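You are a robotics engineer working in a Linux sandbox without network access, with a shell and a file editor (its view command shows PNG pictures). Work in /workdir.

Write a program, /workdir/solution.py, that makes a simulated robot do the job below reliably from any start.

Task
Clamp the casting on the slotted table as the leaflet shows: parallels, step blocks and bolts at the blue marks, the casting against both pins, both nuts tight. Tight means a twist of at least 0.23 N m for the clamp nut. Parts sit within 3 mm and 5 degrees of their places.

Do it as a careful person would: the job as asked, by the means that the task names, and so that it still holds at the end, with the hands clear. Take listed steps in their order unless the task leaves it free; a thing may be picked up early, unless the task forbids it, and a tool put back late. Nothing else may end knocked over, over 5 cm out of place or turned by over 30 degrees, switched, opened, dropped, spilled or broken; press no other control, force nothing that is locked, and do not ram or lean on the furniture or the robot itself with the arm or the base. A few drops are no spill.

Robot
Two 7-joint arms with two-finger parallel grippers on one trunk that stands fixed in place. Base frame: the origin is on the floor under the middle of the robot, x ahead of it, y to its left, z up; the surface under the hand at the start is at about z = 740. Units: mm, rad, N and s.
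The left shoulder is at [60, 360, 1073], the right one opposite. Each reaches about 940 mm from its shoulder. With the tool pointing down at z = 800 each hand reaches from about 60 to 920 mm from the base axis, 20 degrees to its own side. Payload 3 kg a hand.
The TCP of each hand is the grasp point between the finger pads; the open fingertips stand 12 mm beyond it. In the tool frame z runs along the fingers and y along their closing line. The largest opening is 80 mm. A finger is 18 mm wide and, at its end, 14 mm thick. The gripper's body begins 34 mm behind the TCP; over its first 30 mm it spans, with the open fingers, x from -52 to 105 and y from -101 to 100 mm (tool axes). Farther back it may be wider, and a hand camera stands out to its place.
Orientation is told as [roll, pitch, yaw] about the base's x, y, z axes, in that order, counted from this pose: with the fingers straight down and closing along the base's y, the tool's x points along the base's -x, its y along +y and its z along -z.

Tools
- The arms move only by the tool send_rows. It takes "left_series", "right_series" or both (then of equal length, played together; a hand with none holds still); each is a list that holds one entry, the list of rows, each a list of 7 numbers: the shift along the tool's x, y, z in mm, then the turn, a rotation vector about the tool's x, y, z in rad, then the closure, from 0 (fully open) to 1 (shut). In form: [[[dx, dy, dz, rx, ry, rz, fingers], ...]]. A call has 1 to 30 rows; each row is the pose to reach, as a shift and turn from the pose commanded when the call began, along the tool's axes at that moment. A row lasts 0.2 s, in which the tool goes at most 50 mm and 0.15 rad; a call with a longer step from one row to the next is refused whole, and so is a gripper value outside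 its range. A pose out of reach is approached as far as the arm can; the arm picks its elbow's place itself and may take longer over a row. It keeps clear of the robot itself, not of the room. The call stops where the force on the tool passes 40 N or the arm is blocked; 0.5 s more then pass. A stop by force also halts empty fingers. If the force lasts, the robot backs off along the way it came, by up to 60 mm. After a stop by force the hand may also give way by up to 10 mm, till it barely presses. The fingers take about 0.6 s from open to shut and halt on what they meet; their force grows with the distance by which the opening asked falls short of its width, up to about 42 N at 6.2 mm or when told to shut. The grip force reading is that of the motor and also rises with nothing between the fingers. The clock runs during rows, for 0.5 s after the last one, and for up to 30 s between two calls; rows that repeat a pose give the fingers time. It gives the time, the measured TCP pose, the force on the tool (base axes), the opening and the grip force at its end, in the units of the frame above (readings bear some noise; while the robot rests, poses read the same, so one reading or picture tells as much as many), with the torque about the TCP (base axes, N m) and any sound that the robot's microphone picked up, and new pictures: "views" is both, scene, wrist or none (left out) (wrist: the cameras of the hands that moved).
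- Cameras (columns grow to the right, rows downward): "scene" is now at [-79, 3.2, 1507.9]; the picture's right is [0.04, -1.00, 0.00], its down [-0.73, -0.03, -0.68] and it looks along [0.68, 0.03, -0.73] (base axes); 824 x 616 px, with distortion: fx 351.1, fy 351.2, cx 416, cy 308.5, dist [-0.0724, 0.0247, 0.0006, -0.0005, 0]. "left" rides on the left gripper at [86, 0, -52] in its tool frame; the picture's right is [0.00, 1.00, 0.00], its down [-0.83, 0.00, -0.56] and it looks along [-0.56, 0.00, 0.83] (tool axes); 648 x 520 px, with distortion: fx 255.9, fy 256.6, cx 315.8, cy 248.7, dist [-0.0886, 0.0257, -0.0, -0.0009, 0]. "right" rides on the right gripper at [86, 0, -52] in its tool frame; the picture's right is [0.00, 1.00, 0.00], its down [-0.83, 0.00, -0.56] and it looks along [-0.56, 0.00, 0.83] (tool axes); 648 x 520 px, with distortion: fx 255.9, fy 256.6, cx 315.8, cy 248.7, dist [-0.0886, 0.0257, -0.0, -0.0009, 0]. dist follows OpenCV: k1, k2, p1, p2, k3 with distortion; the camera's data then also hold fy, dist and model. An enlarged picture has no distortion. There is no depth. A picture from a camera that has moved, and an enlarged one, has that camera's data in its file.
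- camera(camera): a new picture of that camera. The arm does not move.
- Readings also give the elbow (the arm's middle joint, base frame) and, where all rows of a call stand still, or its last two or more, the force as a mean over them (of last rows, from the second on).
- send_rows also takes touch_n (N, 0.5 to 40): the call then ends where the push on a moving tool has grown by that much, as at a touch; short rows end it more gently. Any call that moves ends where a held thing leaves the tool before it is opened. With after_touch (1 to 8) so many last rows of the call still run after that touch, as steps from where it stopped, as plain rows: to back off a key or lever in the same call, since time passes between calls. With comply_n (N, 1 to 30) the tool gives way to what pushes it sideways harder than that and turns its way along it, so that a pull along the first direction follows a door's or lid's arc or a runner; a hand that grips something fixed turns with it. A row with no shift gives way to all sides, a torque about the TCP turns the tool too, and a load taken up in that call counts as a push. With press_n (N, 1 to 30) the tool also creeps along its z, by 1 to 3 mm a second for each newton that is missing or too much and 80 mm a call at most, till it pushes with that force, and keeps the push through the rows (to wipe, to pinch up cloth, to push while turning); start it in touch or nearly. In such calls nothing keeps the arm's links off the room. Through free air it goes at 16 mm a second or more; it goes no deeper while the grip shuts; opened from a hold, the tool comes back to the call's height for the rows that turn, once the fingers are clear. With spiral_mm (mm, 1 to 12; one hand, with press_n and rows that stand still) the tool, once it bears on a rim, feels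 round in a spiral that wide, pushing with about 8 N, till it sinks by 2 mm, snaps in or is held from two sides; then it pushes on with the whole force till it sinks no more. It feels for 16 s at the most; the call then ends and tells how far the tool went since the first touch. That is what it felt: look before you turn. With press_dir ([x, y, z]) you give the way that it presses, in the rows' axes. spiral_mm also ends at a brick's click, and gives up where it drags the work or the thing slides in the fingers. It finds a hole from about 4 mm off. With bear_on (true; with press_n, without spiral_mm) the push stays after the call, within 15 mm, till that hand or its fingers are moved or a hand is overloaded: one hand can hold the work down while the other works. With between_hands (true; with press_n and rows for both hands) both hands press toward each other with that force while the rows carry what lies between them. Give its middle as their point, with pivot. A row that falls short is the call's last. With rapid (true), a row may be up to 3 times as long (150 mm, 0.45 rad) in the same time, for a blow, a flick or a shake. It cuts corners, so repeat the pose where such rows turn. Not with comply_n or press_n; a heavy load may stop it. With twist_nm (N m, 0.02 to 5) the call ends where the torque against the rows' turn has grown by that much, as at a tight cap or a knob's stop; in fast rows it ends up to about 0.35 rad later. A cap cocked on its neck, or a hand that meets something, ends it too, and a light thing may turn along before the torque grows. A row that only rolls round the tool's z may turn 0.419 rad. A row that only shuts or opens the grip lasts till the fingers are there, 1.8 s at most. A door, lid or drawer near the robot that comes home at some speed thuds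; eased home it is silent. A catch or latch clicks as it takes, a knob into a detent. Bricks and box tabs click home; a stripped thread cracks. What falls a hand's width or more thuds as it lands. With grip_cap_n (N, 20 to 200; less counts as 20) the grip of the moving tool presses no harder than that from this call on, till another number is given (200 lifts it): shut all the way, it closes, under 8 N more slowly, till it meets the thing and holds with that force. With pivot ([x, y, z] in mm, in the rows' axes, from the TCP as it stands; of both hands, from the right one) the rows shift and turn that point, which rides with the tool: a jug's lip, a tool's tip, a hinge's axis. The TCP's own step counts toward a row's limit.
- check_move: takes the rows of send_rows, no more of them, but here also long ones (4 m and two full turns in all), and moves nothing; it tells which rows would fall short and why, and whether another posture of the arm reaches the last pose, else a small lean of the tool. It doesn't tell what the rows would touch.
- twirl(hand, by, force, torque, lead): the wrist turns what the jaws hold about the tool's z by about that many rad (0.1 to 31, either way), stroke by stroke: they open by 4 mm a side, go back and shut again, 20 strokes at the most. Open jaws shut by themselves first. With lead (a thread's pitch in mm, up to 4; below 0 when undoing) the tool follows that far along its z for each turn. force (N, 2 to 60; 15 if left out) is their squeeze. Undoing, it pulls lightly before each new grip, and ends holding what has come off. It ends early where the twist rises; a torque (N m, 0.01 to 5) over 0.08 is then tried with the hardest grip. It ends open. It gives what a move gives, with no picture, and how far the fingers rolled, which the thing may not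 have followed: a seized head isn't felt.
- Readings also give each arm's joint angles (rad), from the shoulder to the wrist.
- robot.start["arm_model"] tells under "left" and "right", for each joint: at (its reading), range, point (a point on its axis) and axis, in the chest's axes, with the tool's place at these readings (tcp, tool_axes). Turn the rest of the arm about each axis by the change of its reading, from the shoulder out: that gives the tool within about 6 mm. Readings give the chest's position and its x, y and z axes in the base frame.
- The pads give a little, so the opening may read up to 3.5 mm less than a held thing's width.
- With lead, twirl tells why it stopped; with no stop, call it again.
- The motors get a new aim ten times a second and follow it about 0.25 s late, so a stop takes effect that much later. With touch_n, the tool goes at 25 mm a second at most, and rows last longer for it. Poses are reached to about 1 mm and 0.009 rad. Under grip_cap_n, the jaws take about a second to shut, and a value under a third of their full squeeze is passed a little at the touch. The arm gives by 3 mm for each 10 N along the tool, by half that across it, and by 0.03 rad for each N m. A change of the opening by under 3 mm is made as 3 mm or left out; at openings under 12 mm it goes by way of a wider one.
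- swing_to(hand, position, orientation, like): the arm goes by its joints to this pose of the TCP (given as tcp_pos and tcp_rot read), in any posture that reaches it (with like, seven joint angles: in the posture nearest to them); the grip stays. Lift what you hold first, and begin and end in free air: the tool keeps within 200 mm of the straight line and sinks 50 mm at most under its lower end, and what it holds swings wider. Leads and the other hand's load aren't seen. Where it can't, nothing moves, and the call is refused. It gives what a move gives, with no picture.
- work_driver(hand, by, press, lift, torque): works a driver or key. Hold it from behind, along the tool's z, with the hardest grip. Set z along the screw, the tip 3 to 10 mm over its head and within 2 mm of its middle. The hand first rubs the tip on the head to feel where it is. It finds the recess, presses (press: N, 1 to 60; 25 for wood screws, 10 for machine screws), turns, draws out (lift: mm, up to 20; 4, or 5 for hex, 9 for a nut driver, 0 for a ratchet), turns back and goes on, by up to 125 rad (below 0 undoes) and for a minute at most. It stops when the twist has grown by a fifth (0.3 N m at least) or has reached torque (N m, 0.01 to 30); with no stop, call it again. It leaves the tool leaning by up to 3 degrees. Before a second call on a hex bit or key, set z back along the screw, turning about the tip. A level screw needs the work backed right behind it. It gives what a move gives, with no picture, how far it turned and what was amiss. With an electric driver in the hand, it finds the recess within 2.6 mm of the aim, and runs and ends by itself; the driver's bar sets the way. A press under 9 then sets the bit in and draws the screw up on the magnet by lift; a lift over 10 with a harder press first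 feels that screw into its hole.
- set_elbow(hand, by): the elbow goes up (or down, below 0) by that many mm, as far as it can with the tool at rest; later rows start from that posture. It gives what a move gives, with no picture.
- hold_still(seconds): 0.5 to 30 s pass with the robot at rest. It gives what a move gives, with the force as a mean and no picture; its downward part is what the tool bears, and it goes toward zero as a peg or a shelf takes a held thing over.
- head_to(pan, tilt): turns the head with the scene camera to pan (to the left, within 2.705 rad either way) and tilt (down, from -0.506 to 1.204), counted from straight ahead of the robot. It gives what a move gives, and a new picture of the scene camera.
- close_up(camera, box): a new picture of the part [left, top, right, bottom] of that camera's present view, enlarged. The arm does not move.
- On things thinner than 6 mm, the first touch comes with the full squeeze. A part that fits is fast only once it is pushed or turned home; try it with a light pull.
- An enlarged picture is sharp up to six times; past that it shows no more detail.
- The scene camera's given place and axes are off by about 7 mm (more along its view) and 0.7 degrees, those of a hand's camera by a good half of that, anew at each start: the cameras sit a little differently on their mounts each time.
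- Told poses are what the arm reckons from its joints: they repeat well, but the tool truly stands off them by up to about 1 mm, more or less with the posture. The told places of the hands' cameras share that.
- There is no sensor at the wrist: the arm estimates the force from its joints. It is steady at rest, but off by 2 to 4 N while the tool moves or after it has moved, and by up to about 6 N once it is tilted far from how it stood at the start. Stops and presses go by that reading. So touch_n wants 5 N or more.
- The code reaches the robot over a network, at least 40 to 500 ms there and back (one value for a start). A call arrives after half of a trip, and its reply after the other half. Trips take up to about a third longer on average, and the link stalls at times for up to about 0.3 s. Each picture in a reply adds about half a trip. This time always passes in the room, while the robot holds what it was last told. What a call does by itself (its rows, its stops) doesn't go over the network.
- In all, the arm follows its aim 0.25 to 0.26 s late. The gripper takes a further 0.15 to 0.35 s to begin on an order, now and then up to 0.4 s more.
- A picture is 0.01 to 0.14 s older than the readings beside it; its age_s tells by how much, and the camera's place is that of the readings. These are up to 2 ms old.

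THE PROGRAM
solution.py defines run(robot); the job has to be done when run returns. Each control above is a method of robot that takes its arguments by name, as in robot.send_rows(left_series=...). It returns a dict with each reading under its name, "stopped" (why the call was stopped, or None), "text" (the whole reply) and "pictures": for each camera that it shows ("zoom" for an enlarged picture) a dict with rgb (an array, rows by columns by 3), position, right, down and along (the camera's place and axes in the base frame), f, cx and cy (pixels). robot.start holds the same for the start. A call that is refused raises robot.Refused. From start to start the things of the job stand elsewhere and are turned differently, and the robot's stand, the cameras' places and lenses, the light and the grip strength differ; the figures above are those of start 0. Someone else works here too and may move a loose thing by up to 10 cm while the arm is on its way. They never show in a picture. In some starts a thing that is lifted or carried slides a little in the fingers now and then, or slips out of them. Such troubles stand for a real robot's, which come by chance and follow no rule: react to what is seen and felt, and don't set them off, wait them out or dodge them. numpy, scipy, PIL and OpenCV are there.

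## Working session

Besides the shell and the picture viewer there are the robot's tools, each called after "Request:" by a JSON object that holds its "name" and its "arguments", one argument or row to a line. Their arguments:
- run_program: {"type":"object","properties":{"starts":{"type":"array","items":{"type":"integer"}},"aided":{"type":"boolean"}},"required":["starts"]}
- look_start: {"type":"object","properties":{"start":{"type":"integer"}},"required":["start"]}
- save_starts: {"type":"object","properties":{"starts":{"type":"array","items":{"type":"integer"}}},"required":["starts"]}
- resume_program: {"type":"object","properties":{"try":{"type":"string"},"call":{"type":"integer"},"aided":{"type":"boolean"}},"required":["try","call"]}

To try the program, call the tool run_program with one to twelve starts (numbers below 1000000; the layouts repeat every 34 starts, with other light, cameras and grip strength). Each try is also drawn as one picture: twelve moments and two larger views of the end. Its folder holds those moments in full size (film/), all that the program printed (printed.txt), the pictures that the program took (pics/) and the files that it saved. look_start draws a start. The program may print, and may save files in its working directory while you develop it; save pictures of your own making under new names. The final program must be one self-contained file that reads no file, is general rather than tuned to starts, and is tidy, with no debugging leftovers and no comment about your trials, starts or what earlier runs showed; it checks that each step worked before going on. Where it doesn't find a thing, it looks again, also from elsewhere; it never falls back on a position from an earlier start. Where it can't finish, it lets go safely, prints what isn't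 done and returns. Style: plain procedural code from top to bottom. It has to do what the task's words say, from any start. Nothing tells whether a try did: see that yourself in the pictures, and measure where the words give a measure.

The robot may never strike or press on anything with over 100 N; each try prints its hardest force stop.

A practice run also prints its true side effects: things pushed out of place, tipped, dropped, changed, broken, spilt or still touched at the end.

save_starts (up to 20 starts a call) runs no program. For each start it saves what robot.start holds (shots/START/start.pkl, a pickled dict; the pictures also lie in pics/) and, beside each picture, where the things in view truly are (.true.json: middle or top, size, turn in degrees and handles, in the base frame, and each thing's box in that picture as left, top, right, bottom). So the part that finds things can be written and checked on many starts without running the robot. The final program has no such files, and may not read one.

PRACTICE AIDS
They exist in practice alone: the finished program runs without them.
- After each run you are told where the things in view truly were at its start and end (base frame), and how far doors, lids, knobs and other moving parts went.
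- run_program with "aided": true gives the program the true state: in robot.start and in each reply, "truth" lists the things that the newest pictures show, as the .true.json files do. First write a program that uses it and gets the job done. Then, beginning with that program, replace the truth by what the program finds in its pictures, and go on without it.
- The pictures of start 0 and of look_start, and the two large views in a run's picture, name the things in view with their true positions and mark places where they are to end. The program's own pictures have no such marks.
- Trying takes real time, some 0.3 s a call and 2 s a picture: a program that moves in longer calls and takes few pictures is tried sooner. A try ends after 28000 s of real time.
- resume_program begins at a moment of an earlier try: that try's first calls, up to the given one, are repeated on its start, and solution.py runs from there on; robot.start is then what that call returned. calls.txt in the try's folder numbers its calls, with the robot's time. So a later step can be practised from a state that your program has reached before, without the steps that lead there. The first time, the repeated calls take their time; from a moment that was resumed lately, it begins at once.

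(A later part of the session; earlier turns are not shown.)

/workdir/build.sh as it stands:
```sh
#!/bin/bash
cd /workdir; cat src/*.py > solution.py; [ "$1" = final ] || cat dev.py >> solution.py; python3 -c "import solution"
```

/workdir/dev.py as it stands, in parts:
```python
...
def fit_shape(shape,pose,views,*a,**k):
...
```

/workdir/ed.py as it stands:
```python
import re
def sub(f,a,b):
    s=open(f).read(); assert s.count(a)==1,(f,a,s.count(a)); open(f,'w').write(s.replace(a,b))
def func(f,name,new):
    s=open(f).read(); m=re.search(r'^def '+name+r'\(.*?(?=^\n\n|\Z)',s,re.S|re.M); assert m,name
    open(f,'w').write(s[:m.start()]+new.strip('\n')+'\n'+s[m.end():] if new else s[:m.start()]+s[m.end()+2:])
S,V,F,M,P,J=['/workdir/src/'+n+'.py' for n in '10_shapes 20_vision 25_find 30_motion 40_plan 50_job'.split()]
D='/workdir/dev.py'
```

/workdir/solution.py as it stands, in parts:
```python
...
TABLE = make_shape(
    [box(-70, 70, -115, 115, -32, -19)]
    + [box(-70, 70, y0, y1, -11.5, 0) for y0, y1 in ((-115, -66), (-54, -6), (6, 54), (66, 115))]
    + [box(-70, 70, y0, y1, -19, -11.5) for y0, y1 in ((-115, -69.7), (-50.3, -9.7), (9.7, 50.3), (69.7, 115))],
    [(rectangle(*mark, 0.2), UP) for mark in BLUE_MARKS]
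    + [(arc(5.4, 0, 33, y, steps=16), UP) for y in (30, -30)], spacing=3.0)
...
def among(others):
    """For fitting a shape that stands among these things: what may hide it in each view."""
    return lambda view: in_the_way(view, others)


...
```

```bash
cd /workdir && cat src/50_job.py
```

```text
# ---------------------------------------------------------------- keeping track of the bench

def centre_of(part):
    return apply(part.pose, SHAPES[part.kind].centre)


def add_part(kind, pose, grade):
    """Note a part, unless it is known already."""
    part = Record(kind=kind, pose=pose, grade=grade, step=None, tight=None)
    if not any(other.kind == kind and norm(centre_of(other) - centre_of(part)) < 8 for other in job.parts):
        job.parts.append(part)


def forget(part):
    job.parts = [other for other in job.parts if other is not part]


def loose_parts():
    return [part for part in job.parts if not part.step]


def missing_kinds(grade=0.55):
    """A kind for each part that has not been seen this well."""
    sure = [part.kind for part in job.parts if part.step or part.grade > grade]
    return [kind for kind in SHAPES for _ in range(2 - (kind == "casting") - sure.count(kind))]


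def in_full_view(part, view):
    points, eye = apply(part.pose, SHAPES[part.kind].points), view.camera[:3, 3]
    clear = in_picture(view, project(view, points))
    for shape, pose, margin in in_the_way(view, table_and_parts(part)):
        clear &= ~hidden_by(shape, apply(inv(pose), points), apply(inv(pose), eye), margin)
    return clear.mean() > 0.65


def take_stock(views, focus=None):
    """Bring the list of loose parts up to date with these views; a doubtful part may prove to be of another kind."""
    for view in views:
        mark_foreground(view)
    for part in loose_parts():
        if part is not focus and not all(in_full_view(part, view) for view in views):
            continue
        others = table_and_parts(part)
        spots = centre_of(part)[:2] + np.mgrid[-15:15.1:2.5, -15:15.1:2.5].reshape(2, -1).T
        if part is focus:
            offers = [(part.kind, *search_part(part.kind, views, spots, others, [part.pose]))]
        else:
            offers = [(part.kind, *fit_part(part.kind, part.pose, views, others))]
        if offers[0][2] < 0.75:
            offers += [(kind, *search_part(kind, views, spots, others)) for kind in dict.fromkeys(missing_kinds())]
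        kind, pose, grade = max(offers, key=lambda offer: offer[2] + 0.05 * (offer[0] == part.kind))
        part.kind, part.pose, part.grade = kind, settled(kind, pose, views[-1]), grade
        if grade < 0.4:
            forget(part)
    for kind, pose, grade in find_parts(views, missing_kinds(0.72), parts_about() + job.decoys):
        add_part(kind, settled(kind, pose, views[-1]), grade)


def survey(point, swing=0):
    """Take stock of a wide piece of the bench, once it is known where the tray on that side is."""
    hand, side = nearer_hand(point), "left" if point[1] > job.table[1, 3] else "right"
    views = look_at(hand, point, 440, 260, [(swing - 15 * HANDS[hand], 82), (swing + 20 * HANDS[hand], 58)])
    note_bench(views)
    find_tray(side, views)
    if side in job.trays:
        take_stock(views)


def beside_table(x, y):
    return job.table[:3, 3] + [x - 15, y, -30]


def get_bearings():
    """Find the table, calibrate the hand cameras on it, then find the leaflet, the trays and the parts."""
    for hand in HANDS:
        park(hand)
    for pan, tilt in ((0.0, 0.82), (0.25, 0.9), (-0.25, 0.75)):
        table, score = table_from_marks(make_view(command("head_to", pan=pan, tilt=tilt)["pictures"]["scene"], "scene"))
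        if score < 0.15:
            continue
        job.table = table
        views = [view for hand in HANDS
                 for view in look_at(hand, table[:3, 3], 250, 115, [(0, 45), (-55, 60), (55, 60)])]
        if calibrate_cameras(views):
            break
    else:
        raise Trouble("the slotted table was not found")
    learn_mat_colour(views)
    for hand in reversed(HANDS):
        if job.leaflet is None:
            find_leaflet(look_at(hand, beside_table(245, 0), 520, 300, [(0, 55)])[0])
        for swing in (0, 35, -35):
            if hand not in job.trays:
                survey(beside_table(0, 300 * HANDS[hand]), swing)


def nearer_hand(point):
    return min(HANDS, key=lambda hand: norm(point - job.shoulders[hand]) - 60 * (hand == job.working))


def look_closely(part):
    hand = nearer_hand(centre_of(part))
    return look_at(hand, centre_of(part), 210, 85, [(40 * HANDS[hand], 52), (-30 * HANDS[hand], 66)])


def find_loose_part(kind, side):
    """A part of this kind, seen from close by: one that lies on the table, or else one from this side of it."""
    places = ((0, 300), (-85, 0), (0, -300), (0, 0), (130, 0), (0, 550), (0, -550), (-200, 250), (-200, -250))
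    looks = [(x, y * side, swing) for swing in (0, 50) for x, y in places]
    for _ in range(30):
        offers = [part for part in loose_parts() if part.kind == kind]
        if offers:
            part = max(offers, key=lambda part: on_table(centre_of(part)) + 3 * min(part.grade, 0.6)
                       + 0.1 * np.tanh(side * (part.pose[1, 3] - job.table[1, 3]) / 200))
            point = centre_of(part)
            take_stock(look_closely(part), part)
            for part in loose_parts():
                if part.kind == kind and norm(centre_of(part) - point) < 20:
                    return part
        elif looks:
            x, y, swing = looks.pop(0)
            if x or y:
                survey(beside_table(x, y), swing)
            else:
                inspect_table(swing)
    raise Trouble(f"no {kind} was found")


# ---------------------------------------------------------------- taking and setting down

def in_slot(part):
    """Whether a part is a bolt that stands in one of the table's slots."""
    foot = part.pose[:3, 3]
    return part.kind == "bolt" and part.pose[2, 2] > 0.95 and on_table(foot) and foot[2] < job.table[2, 3] - 10


def pick_up(part, plan):
    """Check from above that the part is still there, take it and lift it."""
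    hand, shape, others = plan.hand, SHAPES[part.kind], table_and_parts(part)
    set_fingers(hand, plan.opening)
    travel(hand, shift(z=45) @ part.pose @ plan.tool)
    view = picture_of(hand, centre_of(part), shape.radius + 20)
    pose, share = fit_shape(shape, part.pose, [view], (2, 1.5, 1, 1), (1, 1, 0.5, 1, 1, 1.5),
                            others=among(others))
    if share < 0.35:
        raise Trouble(f"the {part.kind} is not where it was")
    part.pose = settled(part.kind, pose, view)
    job.failed_grips.append(part.pose @ plan.tool)
    for height, step in ((24, 10), (12, 4), (0, 2.5)):
        if feel(hand, shift(z=height) @ part.pose @ plan.tool, step, 8):
            raise Trouble(f"the fingers met something at the {part.kind}")
    set_fingers(hand, 0)
    if not -3.8 < opening_of(hand) - plan.width < 1.5:
        set_fingers(hand, plan.opening)
        raise Trouble(f"the fingers did not close on the {part.kind}")
    job.held, job.grip, job.hold = part, plan, inv(plan.tool)
    if not in_slot(part) and feel(hand, shift(z=25) @ tool_of(hand), 3.0, 15):
        let_go(hand)
        raise Trouble(f"the {part.kind} did not come free")
    job.failed_grips.clear()


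def measure_hold(view):
    """Find how the held part sits in the fingers; it may have slid since it was taken."""
    shape, axes = SHAPES[job.held.kind], view.tool[:3, :3]
    tilted = [view.tool @ turn("y", tilt) @ job.hold for tilt in np.arange(-30, 30.1, 2)]
    slides = np.mgrid[-12:12.1:0.8, -0.8:0.9:0.8, -8:16.1:0.8].reshape(3, -1).T @ axes.T
    fingers = in_the_way(view, margin=0.3)
    starts = [view.tool @ job.hold]
    starts += likely_poses(shape, starts, slides, view, fingers, 2)
    starts += likely_poses(shape, tilted, slides, view, fingers, 8)
    fits = [fit_shape(shape, start, [view], reaches, (0.7, 0.5, 0.7, 0.5, 1.5, 0.5), axes, lambda _: fingers)
            for start in starts for reaches in ((1.2, 1, 0.7, 0.5), (3, 2, 1.2, 0.7, 0.5))]
    changes = np.minimum([misplacement(job.held.kind, pose, starts[0]) for pose, _ in fits], (4, 5))
    pose, share = fits[np.argmax([share for _, share in fits] - changes @ [0.025, 0.03])]
    if share < 0.4:
        raise Trouble(f"the {job.held.kind} cannot be made out in the fingers")
    job.hold = inv(view.tool) @ pose
    view.load = [(shape, pose)]
    return share


def measure_table(views):
    """The motion that takes the table from where it is reckoned to be to where these views show it."""
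    others = parts_about()
    table, share = fit_shape(TABLE, job.table, views, (2.5, 2, 1.5, 1, 0.7), (1.5, 1.5, 1, 0.3, 0.3, 0.5),
                             others=among(others))
    if share < 0.35:
        raise Trouble("the table is not where it was")
    return table @ inv(job.table)


def held_pose(hand):
    return tool_of(hand) @ job.hold


def carry(hand, pose, step=5.0, touch=8.0):
    """Move the held part straight to a pose; tells whether it met something."""
    return feel(hand, pose @ inv(job.hold), step, touch)


def line_up(hand, pose):
    """Bring the held part exactly to a pose in free air."""
    for height in (3.0, 1.5, 0.5, 0.0):
        if carry(hand, shift(z=height) @ pose):
            raise Trouble(f"the {job.held.kind} met something")
        if height < 2 and norm((held_pose(hand) - pose)[:2, 3]) < 0.2:
            break


def lower(hand, goal, step=0.7, touch=6.0):
    """Lower the held part till it touches; gives its height above the goal."""
    carry(hand, shift(z=-touch) @ goal, step, touch)
    return held_pose(hand)[2, 3] - goal[2, 3]


def let_go(hand, gap=4.0):
    """Open the fingers by so much on each side of the held part."""
    job.held.pose = held_pose(hand)
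    job.held = None
    set_fingers(hand, job.grip.width + 2 * gap)


def hover_over(hand, goal, height):
    """Hold the part above its goal, and give the goal as the hand's camera shows it."""
    travel(hand, shift(z=height) @ goal @ inv(job.hold))
    view = picture_of(hand, apply(goal, SHAPES[job.held.kind].centre) + [0, 0, height / 2], 55)
    measure_hold(view)
    return measure_table([view]) @ goal, view


def set_down(hand, goal, gap=4.0):
    """Stand the held part on what is under its goal."""
    line_up(hand, shift(z=3) @ goal)
    if lower(hand, goal) > 3:
        raise Trouble(f"something is under the {job.held.kind}")
    let_go(hand, gap)


def stop_over(part):
    """Take a part to a free spot, where it is out of the way and nearer to upright."""
    plan = plan_stopover(part)
    pick_up(part, plan)
    travel(plan.hand, shift(z=20) @ plan.goal @ inv(job.hold))
    measure_hold(picture_of(plan.hand, apply(held_pose(plan.hand), SHAPES[part.kind].centre), 50))
    set_down(plan.hand, plan.goal)
    rise(plan.hand, 45)


def put_aside(hand):
    """Stand the held part on a free spot, the way up that it was to go."""
    part, heights = job.held, grown(height_map(furniture() + parts_about()), 2)
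    attitude = pose_of(axes=job.grip.goal[:3, :3])
    foot = apply(attitude, SHAPES[part.kind].corners)[:, 2].min()
    goals = [shift(*spot) @ turn("z", yaw) @ shift(z=-foot) @ attitude
             for spot in free_spots(part) for yaw in range(0, 360, 30)]
    for goal in sorted(goals, key=lambda goal: strain(hand, goal @ inv(job.hold))):
        tool = goal @ inv(job.hold)
        if headroom(heights, apply(tool, hand_points(job.grip.width + 19))) > -8 and within_reach(hand, [tool]):
            travel(hand, shift(z=35) @ tool)
            break
    lower(hand, shift(z=-200) @ held_pose(hand), 2.0)
    let_go(hand)


# ---------------------------------------------------------------- seeing whether parts sit in their places

def misplacement(kind, pose, goal):
    """How far a part is from its goal, in mm and degrees."""
    shape = SHAPES[kind]
    poses = np.array(lookalikes(kind, pose))
    turns = angle_between(poses[:, :3, 2], goal[:3, 2])
    if kind not in ROUND:
        turns = np.maximum(turns, angle_between(poses[:, :3, 0], goal[:3, 0]))
    return norm(apply(pose, shape.centre) - apply(goal, shape.centre)), turns.min()


def sits_in_place(part, step, views, slack=0.0):
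    """Measure a part near a step's place against the table as the same views show it, and judge it.

    The margin kept from the 3 mm and 5 degrees allowed shrinks when a step keeps missing it.
    """
    shape, others, local = SHAPES[part.kind], table_and_parts(part), measure_table(views)
    seated = min(lookalikes(part.kind, local @ job.table @ step.pose), key=lambda pose: norm(pose - part.pose))
    turned = [turned_about(seated, apply(seated, shape.centre), turn("z", yaw))
              for yaw in ([0] if part.kind in ROUND else range(-12, 13, 3))]
    shifts = np.mgrid[-12:12.1, -12:12.1, 0:1].reshape(3, -1).T
    starts = [seated] + likely_poses(shape, turned, shifts, views[0], in_the_way(views[0], others), 3)
    fits = [fit_shape(shape, start, views, reaches, (2, 2, 0.2, 0.3, 0.3, 3), others=among(others))
            for start in starts for reaches in ((3, 2, 1.5, 1, 0.7), (1, 1, 0.7))]
    pose, share = max(fits, key=lambda fit: fit[1] - 0.015 * min(misplacement(part.kind, fit[0], seated)[0], 5))
    if share < (0.58 if part.kind == "bolt" else 0.4):      # a slot's edges look much like a shank's
        return False
    part.pose = inv(local) @ pose
    distance, angle = misplacement(part.kind, pose, seated)
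    slack = max(slack, 0.3 * np.clip(job.misses.count(step.name) - 1, 0, 2))
    return distance < LIMITS.get(part.kind, 2.2) + slack and angle < 3.2 + 2 * slack


def check_placed(hand, part, step):
    """Rise from a part that was let go, and see whether it sits in its place."""
    rise(hand, 45)
    return sits_in_place(part, step, [picture_of(hand, centre_of(part), 60)])


def lying_on(step):
    """The parts that have to come off, the topmost last, before a step can be done again."""
    above = [part for part in job.parts if part.step and part.kind == NEXT_LAYER.get(step.kind)
             and part.step.pose[1, 3] * step.pose[1, 3] >= 0]
    return above + [higher for part in above for higher in lying_on(part.step)]


def look_at_table(swing):
    """Views of the whole table. If it has moved, what is on it has moved along, and it is looked at again."""
    for _ in range(2):
        views = look_at(job.working, job.table[:3, 3] + 20 * UP, 290, 150, [(swing - 35, 55), (swing + 35, 55)])
        others = parts_about()
        fits = [fit_shape(TABLE, start, views, reaches, (8, 8, 0.01, 0.01, 0.01, 3),
                          others=among(others))
                for start in (job.table, table_from_marks(views[0])[0]) if start is not None
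                for reaches in ((2, 1.5, 1), (10, 6, 4, 2, 1.5, 1))]
        table, share = max(fits, key=lambda fit: fit[1])
        if share < 0.4:
            break
        for part in job.parts:
            if on_table(centre_of(part)):
                part.pose = table @ inv(job.table) @ part.pose
        moved, job.table = norm((table - job.table)[:3, 3]), table
        if moved < 15:
            break
    return views


def inspect_table(swing=0):
    """Look the table over: has a part left its place, has a lost one fallen on it?"""
< truncated lines 338-356 >
...t meets at the height of mouth above the goal."""
    for offset in ((0, 0), (1.2, 0), (-1.2, 0), (0, 1.2), (0, -1.2)):
        aim = shift(*tool_of(hand)[:2, :2] @ offset) @ goal
        line_up(hand, shift(z=mouth + 2.5) @ aim)
        if not carry(hand, shift(z=mouth - 7) @ aim, 0.5, 7.0):
            return aim
    raise Trouble(f"the {job.held.kind} does not find its way in")


def place_block(hand, goal, step):
    set_down(hand, hover_over(hand, goal, 14)[0])


def place_parallel(hand, goal, step):
    """Opening fingers spring wide, so beside the other parallel it is set down short and pushed into place."""
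    part, inward = job.held, -job.table[:3, 0] * np.sign(step.pose[0, 3])
    goal, _ = hover_over(hand, goal, 14)
    if job.grip.width > 12 or not any(other.step for other in job.parts):
        return set_down(hand, goal)
    set_down(hand, shift(*-8 * inward) @ goal, 2.0)
    distance = (goal - part.pose)[:3, 3] @ inward
    gap = (opening_of(hand) - 10) / 2
    start = tool_of(hand)
    for reach in (distance - 1, distance + gap, distance):
        feel(hand, shift(*reach * inward) @ start, 1.0, 8)
    part.pose = shift(*distance * inward) @ part.pose


def place_pin(hand, goal, step):
    goal, _ = hover_over(hand, goal, 26)
    if lower(hand, feel_into_place(hand, goal, 12), 1.0, 11.0) > 2.5:
        raise Trouble("the pin does not go into its hole")
    let_go(hand)


def place_casting(hand, goal, step):
    """Set the casting down just short of the pins, then push it against them with the near finger."""
    forward = job.table[:3, 0]
    set_down(hand, shift(*-1.2 * forward) @ hover_over(hand, goal, 24)[0])
    start = tool_of(hand)
    if not feel(hand, shift(*14 * forward) @ start, 0.5, 6):
        raise Trouble("the casting does not come up against the pins")
    move(hand, shift(*forward) @ start)


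def turn_of_head(pose, view):
    """By how many degrees a view shows a bolt's square head to be turned from this pose."""
    fits = [fit_shape(BOLT_HEAD, pose @ turn("z", yaw), [view], (2, 1.5, 1, 0.7, 0.5), (1, 1, 1, 0.1, 0.1, 8),
                      pose[:3, :3], lambda _: [(BOLT_SHANK, pose, -0.4)]) for yaw in range(-40, 41, 10)]
    votes = [np.exp(25 * share + 4j * np.radians(bearing((inv(pose) @ head)[:3, 0])))
             for head, share in fits + [(pose, 0.5)]]
    return np.degrees(np.angle(sum(votes))) / 4


def enter_slot(hand, goal, step):
    """Feel the table's top with the held bolt's head, then slide the head into the slot from the front."""
    forward, outward = job.table[:3, 0], job.table[:3, 1] * np.sign(step.pose[1, 3])
    on_top = shift(*(-55 * forward + 22 * outward + 19 * UP))
    for aside, above in ((0, 0.75), (0, 1.25), (0, 0.25), (0.6, 0.75), (-0.6, 0.75)):
        stand, view = hover_over(hand, on_top @ goal, 12)
        job.hold = job.hold @ turn("z", turn_of_head(held_pose(hand), view))
        line_up(hand, shift(z=4) @ stand)
        height = lower(hand, stand, 0.4)
        if abs(height) > 3.7:
            raise Trouble("the bolt does not meet the table's top")
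        end = shift(*aside * outward + (height + above) * UP) @ inv(on_top) @ stand
        mouth = shift(*-84 * forward) @ end
        carry(hand, shift(z=6) @ held_pose(hand))
        carry(hand, shift(z=25) @ mouth)
        line_up(hand, mouth)
        if not carry(hand, shift(*18 * forward) @ mouth, 1.0, 7.0) and not carry(hand, end, 3.0, 14.0):
            return
        carry(hand, shift(*-10 * forward) @ mouth, 3.0, 20.0)
    raise Trouble("the bolt does not go into its slot")


def place_bolt(hand, goal, step):
    """Slide the bolt to its mark, from the front or from where it stands in its slot."""
    forward = job.table[:3, 0]
    if in_slot(job.held):
        carry(hand, shift(*forward * ((goal - job.held.pose)[:3, 3] @ forward)) @ held_pose(hand), 2.0, 14.0)
    else:
        enter_slot(hand, goal, step)
    let_go(hand)


def over_bolt(hand, goal):
    """Look at the bolt past the held part; gives the goal as seen, and the way from there to the bolt's top."""
    bolts = [part for part in job.parts if part.kind == "bolt" and part.step]
    bolt = min(bolts, key=lambda part: norm(centre_of(part) - goal[:3, 3]))
    mouth = apply(bolt.pose, [0, 0, 87])[2] - goal[2, 3]
    tool = goal @ inv(job.hold)
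    overhang = np.max((apply(goal, SHAPES[job.held.kind].corners) - centre_of(bolt)) @ tool[:3, 0])
    aside = shift(*-unit(tool[:3, 0] * [1, 1, 0]) * max(0.0, overhang - 10))
    seen, view = hover_over(hand, aside @ goal, mouth + 14)
    local = seen @ inv(aside @ goal)
    pose, share = fit_shape(SHAPES["bolt"], local @ bolt.pose, [view], (3, 2, 1.5, 1, 0.7, 0.5),
                            (1.5, 0.7, 0.1, 0.3, 0.3, 0.1), job.table[:3, :3], among(table_and_parts(bolt)))
    if share < 0.25:
        raise Trouble("the bolt is not where it was")
    goal = local @ goal
    return goal, np.r_[(apply(pose, [0, 0, 87]) - goal[:3, 3])[:2], mouth]


def place_strap(hand, goal, step):
    goal, top = over_bolt(hand, goal)
    forward = job.table[:3, 0]
    if lower(hand, feel_into_place(hand, shift(*forward * (top @ forward)) @ goal, top[2]), 1.0) > 2.5:
        raise Trouble("the strap does not go down over the bolt")
    let_go(hand)


def place_washer(hand, goal, step):
    """The fingertips reach below the washer, so it is let go before they touch the strap."""
    goal, top = over_bolt(hand, goal)
    goal = feel_into_place(hand, shift(*top[:2]) @ goal, top[2])
    if carry(hand, shift(z=3.5) @ goal, 1.0, 6.0) and held_pose(hand)[2, 3] > goal[2, 3] + 6:
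        raise Trouble("the washer does not go down over the bolt")
    let_go(hand)


def place_nut(hand, goal, step):
    """Set the nut on its bolt, turn it back a little, then forward, and try it with a light pull."""
    goal, top = over_bolt(hand, goal)
    line_up(hand, shift(*top + 2 * UP) @ goal)
    if abs(lower(hand, shift(*top) @ goal, 0.5) + 0.8) > 2.5:
        raise Trouble("the nut does not meet the bolt's top")
    start, axis = tool_of(hand), held_pose(hand)[:3, 3]
    follow(hand, [turned_about(start, axis, turn("z", angle)) for angle in range(6, 61, 6)])
    follow(hand, [shift(z=-PITCH * angle / 360) @ turned_about(start, axis, turn("z", 60 - angle))
                  for angle in range(6, 181, 6)], twist_nm=0.7)
    start = tool_of(hand)
    if not feel(hand, shift(z=9) @ start, 0.5, 7):
        raise Trouble("the nut has not caught the thread")
    move(hand, start)
    nut = job.held
    let_go(hand)
    nut.pose = shift(*top[:2] / 2, top[2] - PITCH / 2) @ goal


def stroke(hand, nut, start, angle, **options):
    """Grip a nut anew with the hardest grip and turn it by an angle; tells whether the hand was stopped.

    The open hand makes the first degrees, so that the wrist's own friction does not count as twist.
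    """
    move(hand, start @ turn("z", -5))
    move(hand, start)
    set_fingers(hand, 0)
    if not 24 < opening_of(hand) < 30:
        set_fingers(hand, 38)
        forget(nut)
        raise Trouble("the nut is not on its bolt")
    stopped = roll(hand, angle, 12, **options)
    set_fingers(hand, 38)
    roll(hand, -angle_between(tool_of(hand)[:3, 0], start[:3, 0]), 22)
    return stopped


def gap_under(nut):
    """How far a nut is seen to stand above its seat."""
    views, others = look_closely(nut), table_and_parts(nut)
    seat = measure_table(views) @ job.table @ nut.step.pose
    fits = [fit_shape(SHAPES["nut"], shift(z=height) @ seat, views, (2, 1.5, 1, 0.7), (1.5, 1.5, 2, 0.3, 0.3, 0.1),
                      others=among(others)) for height in (0, 2, 4, 6, 8)]
    pose, share = max(fits, key=lambda fit: fit[1])
    if share < 0.4:
        forget(nut)
        raise Trouble("the nut is not on its bolt")
    return max(0.0, pose[2, 3] - seat[2, 3])


def tighten(nut):
    """Run a nut down and on till the hardest grip slips on it; then see that it stands the twist and is down.

    The arm's reading of the twist is too unsteady to find the seat by, so the turns are counted.
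    """
    hand, seat = job.working, np.r_[nut.pose[:2, 3], (job.table @ nut.step.pose)[2, 3]]
    yaw = bearing(seat - job.shoulders[hand]) - 45 * HANDS[hand] + 85
    start = shift(*seat + 18 * UP) @ turn("z", yaw) @ POINTING_DOWN
    set_fingers(hand, 38)
    if norm(tool_of(hand)[:3, 3] - start[:3, 3]) > 15:
        travel(hand, shift(z=28) @ start)
        if feel(hand, start, 2.5, 8):
            raise Trouble("the fingers met something at the nut")
    angle = (nut.pose[2, 3] - seat[2] + BOLT_PLAY) / PITCH * 360
    strokes = int(angle / 172) + 1
    for _ in range(strokes):
        stroke(hand, nut, start, angle / strokes)
    twisted = any(stroke(hand, nut, start, 90, twist_nm=TWIST) for _ in range(4))
    rise(hand, 45)
    nut.pose[2, 3] = seat[2] + gap_under(nut)
    if nut.pose[2, 3] > seat[2] + 1.2:
        raise Trouble("the nut is not down on its washer")
    nut.tight = twisted


# ---------------------------------------------------------------- the job

# The leaflet's steps: a kind of part, its place on the table, and how it gets there.
STEPS = [Record(kind=kind, name=name, pose=pose, place=place) for kind, name, pose, place in (
    ("parallel", "back parallel", shift(14.3) @ turn("z", 90), place_parallel),
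    ("parallel", "front parallel", shift(-14.3) @ turn("z", 90), place_parallel),
    ("pin", "right pin", shift(33, -30, -12), place_pin),
    ("pin", "left pin", shift(33, 30, -12), place_pin),
    ("casting", "casting", shift(0, 0, 18) @ turn("z", 90), place_casting),
    ("bolt", "left bolt", shift(0, 60, -19), place_bolt),
    ("bolt", "right bolt", shift(0, -60, -19), place_bolt),
    ("block", "right step block", shift(-12, -99), place_block),
    ("block", "left step block", shift(-12, 99), place_block),
    ("strap", "left strap", shift(0, 69, 42) @ turn("z", 90), place_strap),
    ("strap", "right strap", shift(0, -69, 42) @ turn("z", -90), place_strap),
    ("washer", "right washer", shift(0, -60, 55), place_washer),
    ("washer", "left washer", shift(0, 60, 55), place_washer),
    ("nut", "right nut", shift(0, -60, 60), place_nut),     # first: its twist draws the casting toward the pins
    ("nut", "left nut", shift(0, 60, 60), place_nut))]
NEXT_LAYER = {"parallel": "casting", "pin": "casting", "casting": "strap", "bolt": "strap", "block": "strap",
              "strap": "washer", "washer": "nut"}
LIMITS = {"bolt": 1.3, "washer": 2.7, "nut": 2.7}       # the bolt sets the place of strap, washer and nut


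def do_step(step):
    """Bring a part to a step's place; one that lies badly is first put down in a better way."""
    park(job.working)
    part = find_loose_part(step.kind, np.sign(step.pose[1, 3]) or -1)
    goal = job.table @ step.pose
    distance, angle = misplacement(part.kind, part.pose, goal)
    if step.kind == "nut" and distance < 9 and angle < 4:
        part.step, part.pose = step, shift(z=max(0.0, part.pose[2, 3] - goal[2, 3])) @ goal
    elif step.kind != "casting" and distance < 4 and angle < 5 and sits_in_place(part, step, look_closely(part)):
        part.step = step
    else:
        spare = shift(z=2.5 * (step.kind == "washer"))
        plan = plan_move(part, lookalikes(step.kind, spare @ goal), final=True)
        if plan is None:
            return stop_over(part)
        pick_up(part, plan)
        step.place(plan.hand, inv(spare) @ plan.goal, step)
        if step.kind != "nut" and not check_placed(plan.hand, part, step):
            job.misses.append(step.name)
            raise Trouble(f"the {step.name} does not sit in its place")
        part.step = step


def steps_left():
    return [step for step in STEPS if not any(part.step is step for part in job.parts)]


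def slack_nuts():
    return [part for part in job.parts if part.kind == "nut" and part.step and part.tight is None]


def go_on():
    """Do the next thing: tighten a nut, clear what is in the next step's way, or take that step."""
    if slack_nuts():
        return tighten(slack_nuts()[0])
    step = steps_left()[0]
    for part in lying_on(step):
        part.step, part.grade = None, 0.6
    strays = [part for part in loose_parts() if on_table(centre_of(part)) and not in_slot(part)]
    if [part.kind for part in strays] in ([], [step.kind]):
        return do_step(step)
    part = max(strays, key=lambda part: centre_of(part)[2])
    take_stock(look_closely(part), part)
    if any(part is other for other in job.parts):
        stop_over(part)


def release():
    """Put down what the working hand holds, and get it clear."""
    hand = job.working
    if job.held and not feel(hand, shift(z=30) @ tool_of(hand), 3.0, 15):
        put_aside(hand)
    elif job.held:
        let_go(hand)
    rise(hand, 45)


def work():
    """Go through the steps. After a mishap, see how things lie now and carry on from there."""
    mishap, failures, inspected = None, 0, False
    for _ in range(70):
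        try:
            if mishap is not None:
                release()
                survey(np.r_[np.clip(mishap[:2], (450, -500), (800, 500)), BENCH_Z])
                inspect_table()
                mishap = None
            elif steps_left() or slack_nuts():
                go_on()
                failures, inspected = 0, False
            elif inspected:
                return
            else:
                inspect_table()
                inspected = True
        except Trouble as trouble:
            print(f"Mishap: {trouble}.")
            mishap, failures = tool_of(job.working)[:3, 3], failures + 1
            if failures == 5:
                break
    raise Trouble("too many mishaps")


def begin(robot):
    start = robot.start
    job.robot, job.readings, job.working = robot, start, "right"
    job.closure = {hand: 0.0 for hand in HANDS}
    job.table = job.leaflet = job.held = None
    job.bench = np.zeros(MAP_SIZE, np.uint8)
    job.parts, job.decoys, job.failed_grips, job.misses = [], [], [], []
    job.trays, job.mount_error, job.mat_colour, job.wood_colour = {}, {}, {}, {}
    chest = pose_of(start["chest position"], np.transpose(start["chest axes"]))
    job.shoulders = {hand: apply(chest, start["arm_model"][hand]["point"][1]) for hand in HANDS}
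    job.mounts = {hand: inv(tool_of(hand)) @ make_view(start["pictures"][hand], hand).told for hand in HANDS}


def run(robot):
    begin(robot)
    try:
        get_bearings()
        work()
    except Trouble as trouble:
        print(f"Giving up: {trouble}.")
    try:
        release()
        park(job.working)
    except Trouble as trouble:
        print(f"The hand is not clear: {trouble}.")
    undone = [f"the {step.name} is not in its place" for step in steps_left()]
    undone += [f"the {part.step.name} may not be tight" for part in job.parts
               if part.kind == "nut" and part.step and not part.tight]
    print("Not done: " + "; ".join(undone) + "." if undone else "The casting is clamped.")
```

```bash
cd /workdir && python3 - <<'E'
from ed import *
sub(J,'''    pose, share = fit_shape(shape, part.pose, [view], (2, 1.5, 1, 1), (1, 1, 0.5, 1, 1, 1.5),
                            others=among(others))''','''    pose, share = fit_shape(shape, part.pose, [view], (2, 1.5, 1, 1), (1, 1, 0.5, 1, 1, 1.5), others=among(others))''')
sub(J,'''        fits = [fit_shape(TABLE, start, views, reaches, (8, 8, 0.01, 0.01, 0.01, 3),
                          others=among(others))
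''','''        fits = [fit_shape(TABLE, start, views, reaches, (8, 8, 0.01, 0.01, 0.01, 3), others=among(others))
''')
E
echo "107,left strap,line" > faults.txt; ./build.sh; awk 'length>120' solution.py | head; sed -n 336,358p src/50_job.py; cat dev.py
```

```text
NAMES={'aluminium casting':'casting','clamp nut':'nut','clamp washer':'washer','slotted table':'table','steel parallel':'parallel','step block':'block','stop pin':'pin','strap clamp':'strap','tee bolt':'bolt'}
    c=apply(pose,SHAPES[kind].centre if kind!='table' else TABLE.centre); o=[t for t in D.truth if NAMES.get(t['name'])==kind]
    return f"err {c-m['centre']} tilt {angle_between(pose[:3,2],UP):.1f}/{m['tilt']} dyaw {wrap(bearing(pose[:3,0])-m['yaw'],90):.1f}"
        for u in visible_edges(s,p,v,in_the_way(v) if not any(p is q for _,q in v.load) else [])[1]: cv2.circle(im,(int(round(u[0])),int(round(u[1]))),1,(0,0,255) if s is not TABLE else (0,255,255),-1)
    pickle.dump(dict(state=state(),views=[dict(pic=dict(v.pic,rgb=cv2.imencode('.png',v.rgb)[1]),hand=v.hand,tool=v.tool,opening=getattr(v,'opening',80),truth=v.truth) for v in views],**kw),open(f'd{views[-1].n:03d}_{tag}.pkl','wb'))
        p=dict(p); h=p.pop('held'); job.parts.append(Record(**dict(p,step=next((t for t in STEPS if t.name==p['step']),None))))
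    dlog(f'stock v{views[0].n} {t:.1f}s',' '.join(f'{p.kind}{p.grade:.2f}' for p in ps),('| '+focus.kind+' '+terr(focus.kind,focus.pose)) if focus else '')
wrapf('take_stock',lambda views,focus=None: dump('stock',views,focus=next((i for i,p in enumerate(job.parts) if p is focus),None)),a_stock)
    dlog(f'plan {part.kind} {t:.1f}s',r and f"{r.hand} cost {r.cost:.1f} w {r.width:.0f} open {r.opening:.0f} at {r.tool[:3,3]} lean {angle_between((part.pose@r.tool)[:3,2],-UP):.0f}/{angle_between((r.goal@r.tool)[:3,2],-UP):.0f}")
    dlog(f'  hold v{v.n} {t:.1f}s {r:.2f} moved',apply(job.hold,c)-apply(D.hold,c),np.degrees(cv2.Rodrigues(d[:3,:3])[0][:,0]),terr(job.held.kind,v.tool@job.hold)); overlay(v,v.load,'fit')
    views = look_at_table(swing)
    for part in [part for part in job.parts if part.step]:
        above = lying_on(part.step)
        if above and part.kind not in ("casting", "block", "strap"):
            continue
        if not (sits_in_place(part, part.step, views, 0.7) or sits_in_place(part, part.step, look_closely(part), 0.7)):
            print(f"The {part.step.name} seems to be out of its place.")
            if all(other.kind != "nut" for other in [part] + above):
                part.step, part.grade = None, 0.5
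    take_stock(views)
    for kind in dict.fromkeys(missing_kinds()):
        if found := find_on_table(kind, views):
            add_part(kind, *found)


# ---------------------------------------------------------------- putting each kind of part in its place

def feel_into_place(hand, goal, mouth):
    """Start the held part into a hole, or over a bolt, that it meets at the height of mouth above the goal."""
    for offset in ((0, 0), (1.2, 0), (-1.2, 0), (0, 1.2), (0, -1.2)):
        aim = shift(*tool_of(hand)[:2, :2] @ offset) @ goal
        line_up(hand, shift(z=mouth + 2.5) @ aim)
        if not carry(hand, shift(z=mouth - 7) @ aim, 0.5, 7.0):


# ================= DEV HOOKS =================
import pickle, time, os, json, sys, traceback
np.set_printoptions(precision=1, suppress=True, linewidth=170)
NAMES={'aluminium casting':'casting','clamp nut':'nut','clamp washer':'washer','slotted table':'table','steel parallel':'parallel','step block':'block','stop pin':'pin','strap clamp':'strap','tee bolt':'bolt'}
class D: calls=0; truth=[]; n=0; log=None; t0=time.time(); views=[]
def dlog(*a):
    if D.log is None: D.log=open('dev.txt','w')
    _print(f'[{D.calls} {time.time()-D.t0:.0f}s]',*a,file=D.log,flush=True)
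_print=print
def print(*a): _print(*a); dlog('#',*a)
_command=command
def command(name,**kw):
    D.calls+=1
    if D.calls>2200: raise SystemExit('dev call limit')
    r=_command(name,**kw)
    if r.get('truth'): D.truth=r['truth']
    if r.get('stopped') and 'as much as was asked' not in r['stopped']: dlog('STOP',name,r['stopped'][:200])
    for k in r:
        if 'out of reach' in k or 'sound' in k or 'heard' in k or 'fall short' in k: dlog('NOTE',k,str(r[k])[:150])
    return r
def terr(kind,pose):
    c=apply(pose,SHAPES[kind].centre if kind!='table' else TABLE.centre); o=[t for t in D.truth if NAMES.get(t['name'])==kind]
    if not o: return ''
    m=min(o,key=lambda t:norm(c-t['centre']))
    return f"err {c-m['centre']} tilt {angle_between(pose[:3,2],UP):.1f}/{m['tilt']} dyaw {wrap(bearing(pose[:3,0])-m['yaw'],90):.1f}"
def overlay(v,things,tag):
    im=v.rgb[...,::-1].copy()
    for s,p in things:
        for u in visible_edges(s,p,v,in_the_way(v) if not any(p is q for _,q in v.load) else [])[1]: cv2.circle(im,(int(round(u[0])),int(round(u[1]))),1,(0,0,255) if s is not TABLE else (0,255,255),-1)
    cv2.imwrite(f'v{v.n:03d}_{tag}.jpg',im[::-1,::-1])
_make_view=make_view
def make_view(p,h):
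    v=_make_view(p,h); v.rgb=p['rgb']; D.n+=1; v.n=D.n; v.pic=p; v.truth=D.truth; D.views=D.views[-5:]+[v]; return v
def dump(tag,views,**kw):
    pickle.dump(dict(state=state(),views=[dict(pic=dict(v.pic,rgb=cv2.imencode('.png',v.rgb)[1]),hand=v.hand,tool=v.tool,opening=getattr(v,'opening',80),truth=v.truth) for v in views],**kw),open(f'd{views[-1].n:03d}_{tag}.pkl','wb'))
def state():
    s={k:v for k,v in vars(job).items() if k not in('robot','readings','parts','held','grip','bench')}
    s['bench']=cv2.imencode('.png',job.bench)[1]
    s['parts']=[dict(vars(p),step=p.step.name if p.step else None,held=p is job.held) for p in job.parts]
    return s
def restore(s):
    s=dict(s); parts=s.pop('parts'); vars(job).update(s); job.parts=[]; job.held=None
    for p in parts:
        p=dict(p); h=p.pop('held'); job.parts.append(Record(**dict(p,step=next((t for t in STEPS if t.name==p['step']),None))))
        if h: job.held=job.parts[-1]
_fit=fit_shape
def fit_shape(shape,pose,views,*a,**k):
    r=_fit(shape,pose,views,*a,**k); who=sys._getframe(1).f_code.co_name
    if who=='sits_in_place': D.share=max(r[1],D.share)
    if who=='measure_table': D.share=0
    if who in('pick_up','over_bolt','measure_table'):
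        kind=next((k for k in SHAPES if SHAPES[k] is shape),'table'); v=views[-1]
        dlog(' ',who,f'v{v.n}',kind,f'{r[1]:.2f}',terr(kind,r[0]))
        v.drawn=getattr(v,'drawn',[])+[(shape,r[0])]; overlay(v,v.drawn+v.load,'fit')
    return r
def safe(f,*a,**k):
    try: f(*a,**k)
    except Exception: dlog('HOOK',traceback.format_exc())
def wrapf(name,before=None,after=None):
    f=globals()[name]
    def g(*a,**k):
        t=time.time()
        if before: safe(before,*a,**k)
        r=f(*a,**k)
        if after: safe(after,r,time.time()-t,*a,**k)
        return r
    globals()[name]=g
def a_stock(r,t,views,focus=None):
    ps=[p for p in job.parts if not p.step and in_picture(views[0],project(views[0],centre_of(p)))]
    dlog(f'stock v{views[0].n} {t:.1f}s',' '.join(f'{p.kind}{p.grade:.2f}' for p in ps),('| '+focus.kind+' '+terr(focus.kind,focus.pose)) if focus else '')
    for v in views: overlay(v,furniture()+parts_about(),'stock')
wrapf('take_stock',lambda views,focus=None: dump('stock',views,focus=next((i for i,p in enumerate(job.parts) if p is focus),None)),a_stock)
def a_plan(r,t,part,goals,**k):
    dlog(f'plan {part.kind} {t:.1f}s',r and f"{r.hand} cost {r.cost:.1f} w {r.width:.0f} open {r.opening:.0f} at {r.tool[:3,3]} lean {angle_between((part.pose@r.tool)[:3,2],-UP):.0f}/{angle_between((r.goal@r.tool)[:3,2],-UP):.0f}")
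wrapf('plan_move',None,a_plan)
def b_hold(v): D.hold=job.hold; dump('hold',[v])
def a_hold(r,t,v):
    d=job.hold@inv(D.hold); c=SHAPES[job.held.kind].centre
    dlog(f'  hold v{v.n} {t:.1f}s {r:.2f} moved',apply(job.hold,c)-apply(D.hold,c),np.degrees(cv2.Rodrigues(d[:3,:3])[0][:,0]),terr(job.held.kind,v.tool@job.hold)); overlay(v,v.load,'fit')
wrapf('measure_hold',b_hold,a_hold)
wrapf('find_leaflet',lambda v: dump('leaflet',[v]),lambda r,t,v: (dlog('leaflet',(job.leaflet[:3,3]-job.table[:3,3],bearing(job.leaflet[:3,0]),bearing(job.table[:3,0]))),overlay(v,furniture(),'leaflet')))
wrapf('lower',None,lambda r,t,*a: dlog(f'  lower {r:.1f}'))
def b_step(step): dlog('==== STEP',step.name); D.step=step
def b_sits(part,step,views,slack=0): dump('sits',views,part=next(i for i,p in enumerate(job.parts) if p is part),step=step.name)
def a_sits(r,t,part,step,views,slack=0):
    g=job.table@step.pose; tt=[u for u in D.truth if u['name']=='slotted table']; o=[u for u in D.truth if NAMES.get(u['name'])==part.kind]; tr=''
    if tt and o:
        T=shift(*np.array(tt[0]['centre'])+[0,0,16])@turn('z',bearing(job.table[:3,0])+wrap(tt[0]['yaw']-bearing(job.table[:3,0]),90)); m=min(o,key=lambda u:norm(centre_of(part)-u['centre']))
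        tr=f"true {apply(inv(T),m['centre'])-apply(step.pose,SHAPES[part.kind].centre)} {wrap(m['yaw']-tt[0]['yaw'],90):.0f} tilt {m['tilt']}"
    dlog(f'  sits v{views[0].n} {step.name} {r} {D.share:.2f}',apply(inv(job.table),centre_of(part))-apply(step.pose,SHAPES[part.kind].centre),f'{misplacement(part.kind,part.pose,g)[1]:.1f}',tr)
    for v in views: overlay(v,[(SHAPES[part.kind],part.pose)],f'sits')
wrapf('sits_in_place',b_sits,a_sits)
wrapf('inspect_table',lambda *a: dlog('== inspect'))
wrapf('survey',lambda p,*a: dlog('== survey',p,*a))
wrapf('find_on_table',lambda kind,views: dump('table_'+kind,views,kind=kind),lambda r,t,kind,views: (dlog(f'  on table {kind} {t:.0f}s',r and (f'{r[1]:.2f}',terr(kind,r[0]))),r and [overlay(v,[(SHAPES[kind],r[0])],'table') for v in views]))
def a_roll(r,t,hand,angle,step,**k):
    if angle>0: D.rolled=angle_between(tool_of(hand)[:3,0],D.before[:3,0]); D.tq=job.readings[hand+'_wrist_torque'][2]; D.op=opening_of(hand),job.readings[hand+'_grip_force']
wrapf('roll',lambda hand,*a,**k: setattr(D,'before',tool_of(hand)),a_roll)
def a_stroke(r,t,hand,nut,start,angle,**k):
    D.strokes=getattr(D,'strokes',0)+1
    if D.truth and (r or k or D.strokes%13 in(10,11,12,0)): command('camera',camera=hand); more=near(start[:3,3])
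    else: more=[]
    if more or k or r: dlog(f'  stroke {D.strokes} {angle:.0f} {k} {r} rolled {D.rolled:.0f} {D.op} off',tool_of(hand)[:3,3]-start[:3,3],*more)
    if os.path.exists('/workdir/probe') and D.strokes in(7,9,10):
        rise(hand,45); gap_under(nut); set_fingers(hand,38); travel(hand,shift(z=28)@start); feel(hand,start,2.5,8)
wrapf('stroke',None,a_stroke)
wrapf('tighten',lambda nut: setattr(D,'strokes',0))
wrapf('gap_under',None,lambda r,t,nut: dlog(f'  GAP v{D.n} {r:.2f}',*near(nut.pose[:3,3])))
wrapf('do_step',b_step)
def near(grip):
    return [f"{NAMES[u['name']]}{apply(inv(job.table),u['centre'])}{wrap(u['yaw']-bearing(job.table[:3,0])+90,360 if 'nut' in u['name'] else 90):.0f}" for u in D.truth if norm((u['centre']-grip)[:2])<15 and 'washer' not in u['name']]
def fault(when):
    """faults.txt: start step-name when  -> the fingers open for a moment"""
    if not os.path.exists('/workdir/faults.txt') or not job.held: return
    for line in open('/workdir/faults.txt').read().splitlines():
        st,name,w=line.split(',')
        if os.getcwd().endswith('start'+st) and name==D.step.name and w==when and line not in D.done:
            D.done.append(line); dlog('!!!! FAULT',line); set_fingers(job.working,opening_of(job.working)+12); set_fingers(job.working,0)
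D.done=[]
_toh=turn_of_head
def turn_of_head(pose,view):
    r=_toh(pose,view); dlog(f'  head {r:.1f}',terr('bolt',pose@turn('z',r))[-10:])
    for w,a in (('yaw',25),('jam',9)):
        line=f"{os.getcwd().split('start')[-1]},{D.step.name},{w}"
        if os.path.exists('/workdir/faults.txt') and line in open('/workdir/faults.txt').read().splitlines() and line not in D.done:
            D.done.append(line); dlog('!!!! FAULT',line); return r+a
    return r
_enter=enter_slot
def enter_slot(hand,goal,step):
    for w,off,rot in (('slot',(-82,0,0),turn(job.table[:3,1],25)),('mat',(-130,0,-8),turn(job.table[:3,0],-25)),('top',(-50,30,26),turn(job.table[:3,1],25))):
        line=f"{os.getcwd().split('start')[-1]},{step.name},{w}"
        if os.path.exists('/workdir/faults.txt') and line in open('/workdir/faults.txt').read().splitlines() and line not in D.done:
            D.done.append(line); dlog('!!!! FAULT',line); p=shift(*job.table[:3,:3]@off)@goal; travel(hand,shift(z=30)@p@inv(job.hold)); carry(hand,turned_about(p,p[:3,3],rot))
            h=job.held; job.held=None; set_fingers(hand,40); move(hand,shift(z=70)@tool_of(hand)); job.held=h; set_fingers(hand,0)
    _enter(hand,goal,step)
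    line=f"{os.getcwd().split('start')[-1]},{step.name},short"
    if os.path.exists('/workdir/faults.txt') and line in open('/workdir/faults.txt').read().splitlines() and line not in D.done:
        D.done.append(line); dlog('!!!! FAULT',line); carry(hand,shift(*-7*job.table[:3,0])@held_pose(hand),2.0,14.0)
wrapf('line_up',lambda *a: fault('line'))
wrapf('hover_over',lambda *a: fault('lift'))
wrapf('measure_hold',lambda *a: fault('hover'))
_follow=follow
def follow(hand,poses,**k):
    if job.held and len(poses)>12 and not k and os.path.exists('/workdir/faults.txt') and sys._getframe(1).f_code.co_name=='travel':
        if _follow(hand,poses[:len(poses)//2]): return True
        fault('carry'); poses=poses[len(poses)//2:]
    return _follow(hand,poses,**k)
_work=work
def work():
    _work()
    if os.path.exists('/workdir/gaps'):
        for y in (30,-30):
            v=look_at(job.working,apply(job.table,[26,y,35]),150,22,[(bearing(job.table[:3,0])-bearing(job.table[:3,3]-job.shoulders[job.working]),90)])[0]; cv2.imwrite(f'gap{y}.png',v.rgb[::-1,::-1,::-1])
            dlog('GAP',pixels_per_mm(v,apply(job.table,[26,y,35])),apply(inv(job.table),v.camera[:3,3]),[(NAMES[u['name']],apply(inv(job.table),u['centre']),u['tilt']) for u in D.truth if NAMES.get(u['name']) in('pin','casting')])
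_run=run
def run(robot):
    try: _run(robot)
    except BaseException: dlog(traceback.format_exc()); raise
    finally: dlog('END',job.readings['time'],'cpu',time.process_time(),'MB',__import__('resource').getrusage(0).ru_maxrss//1024)
```

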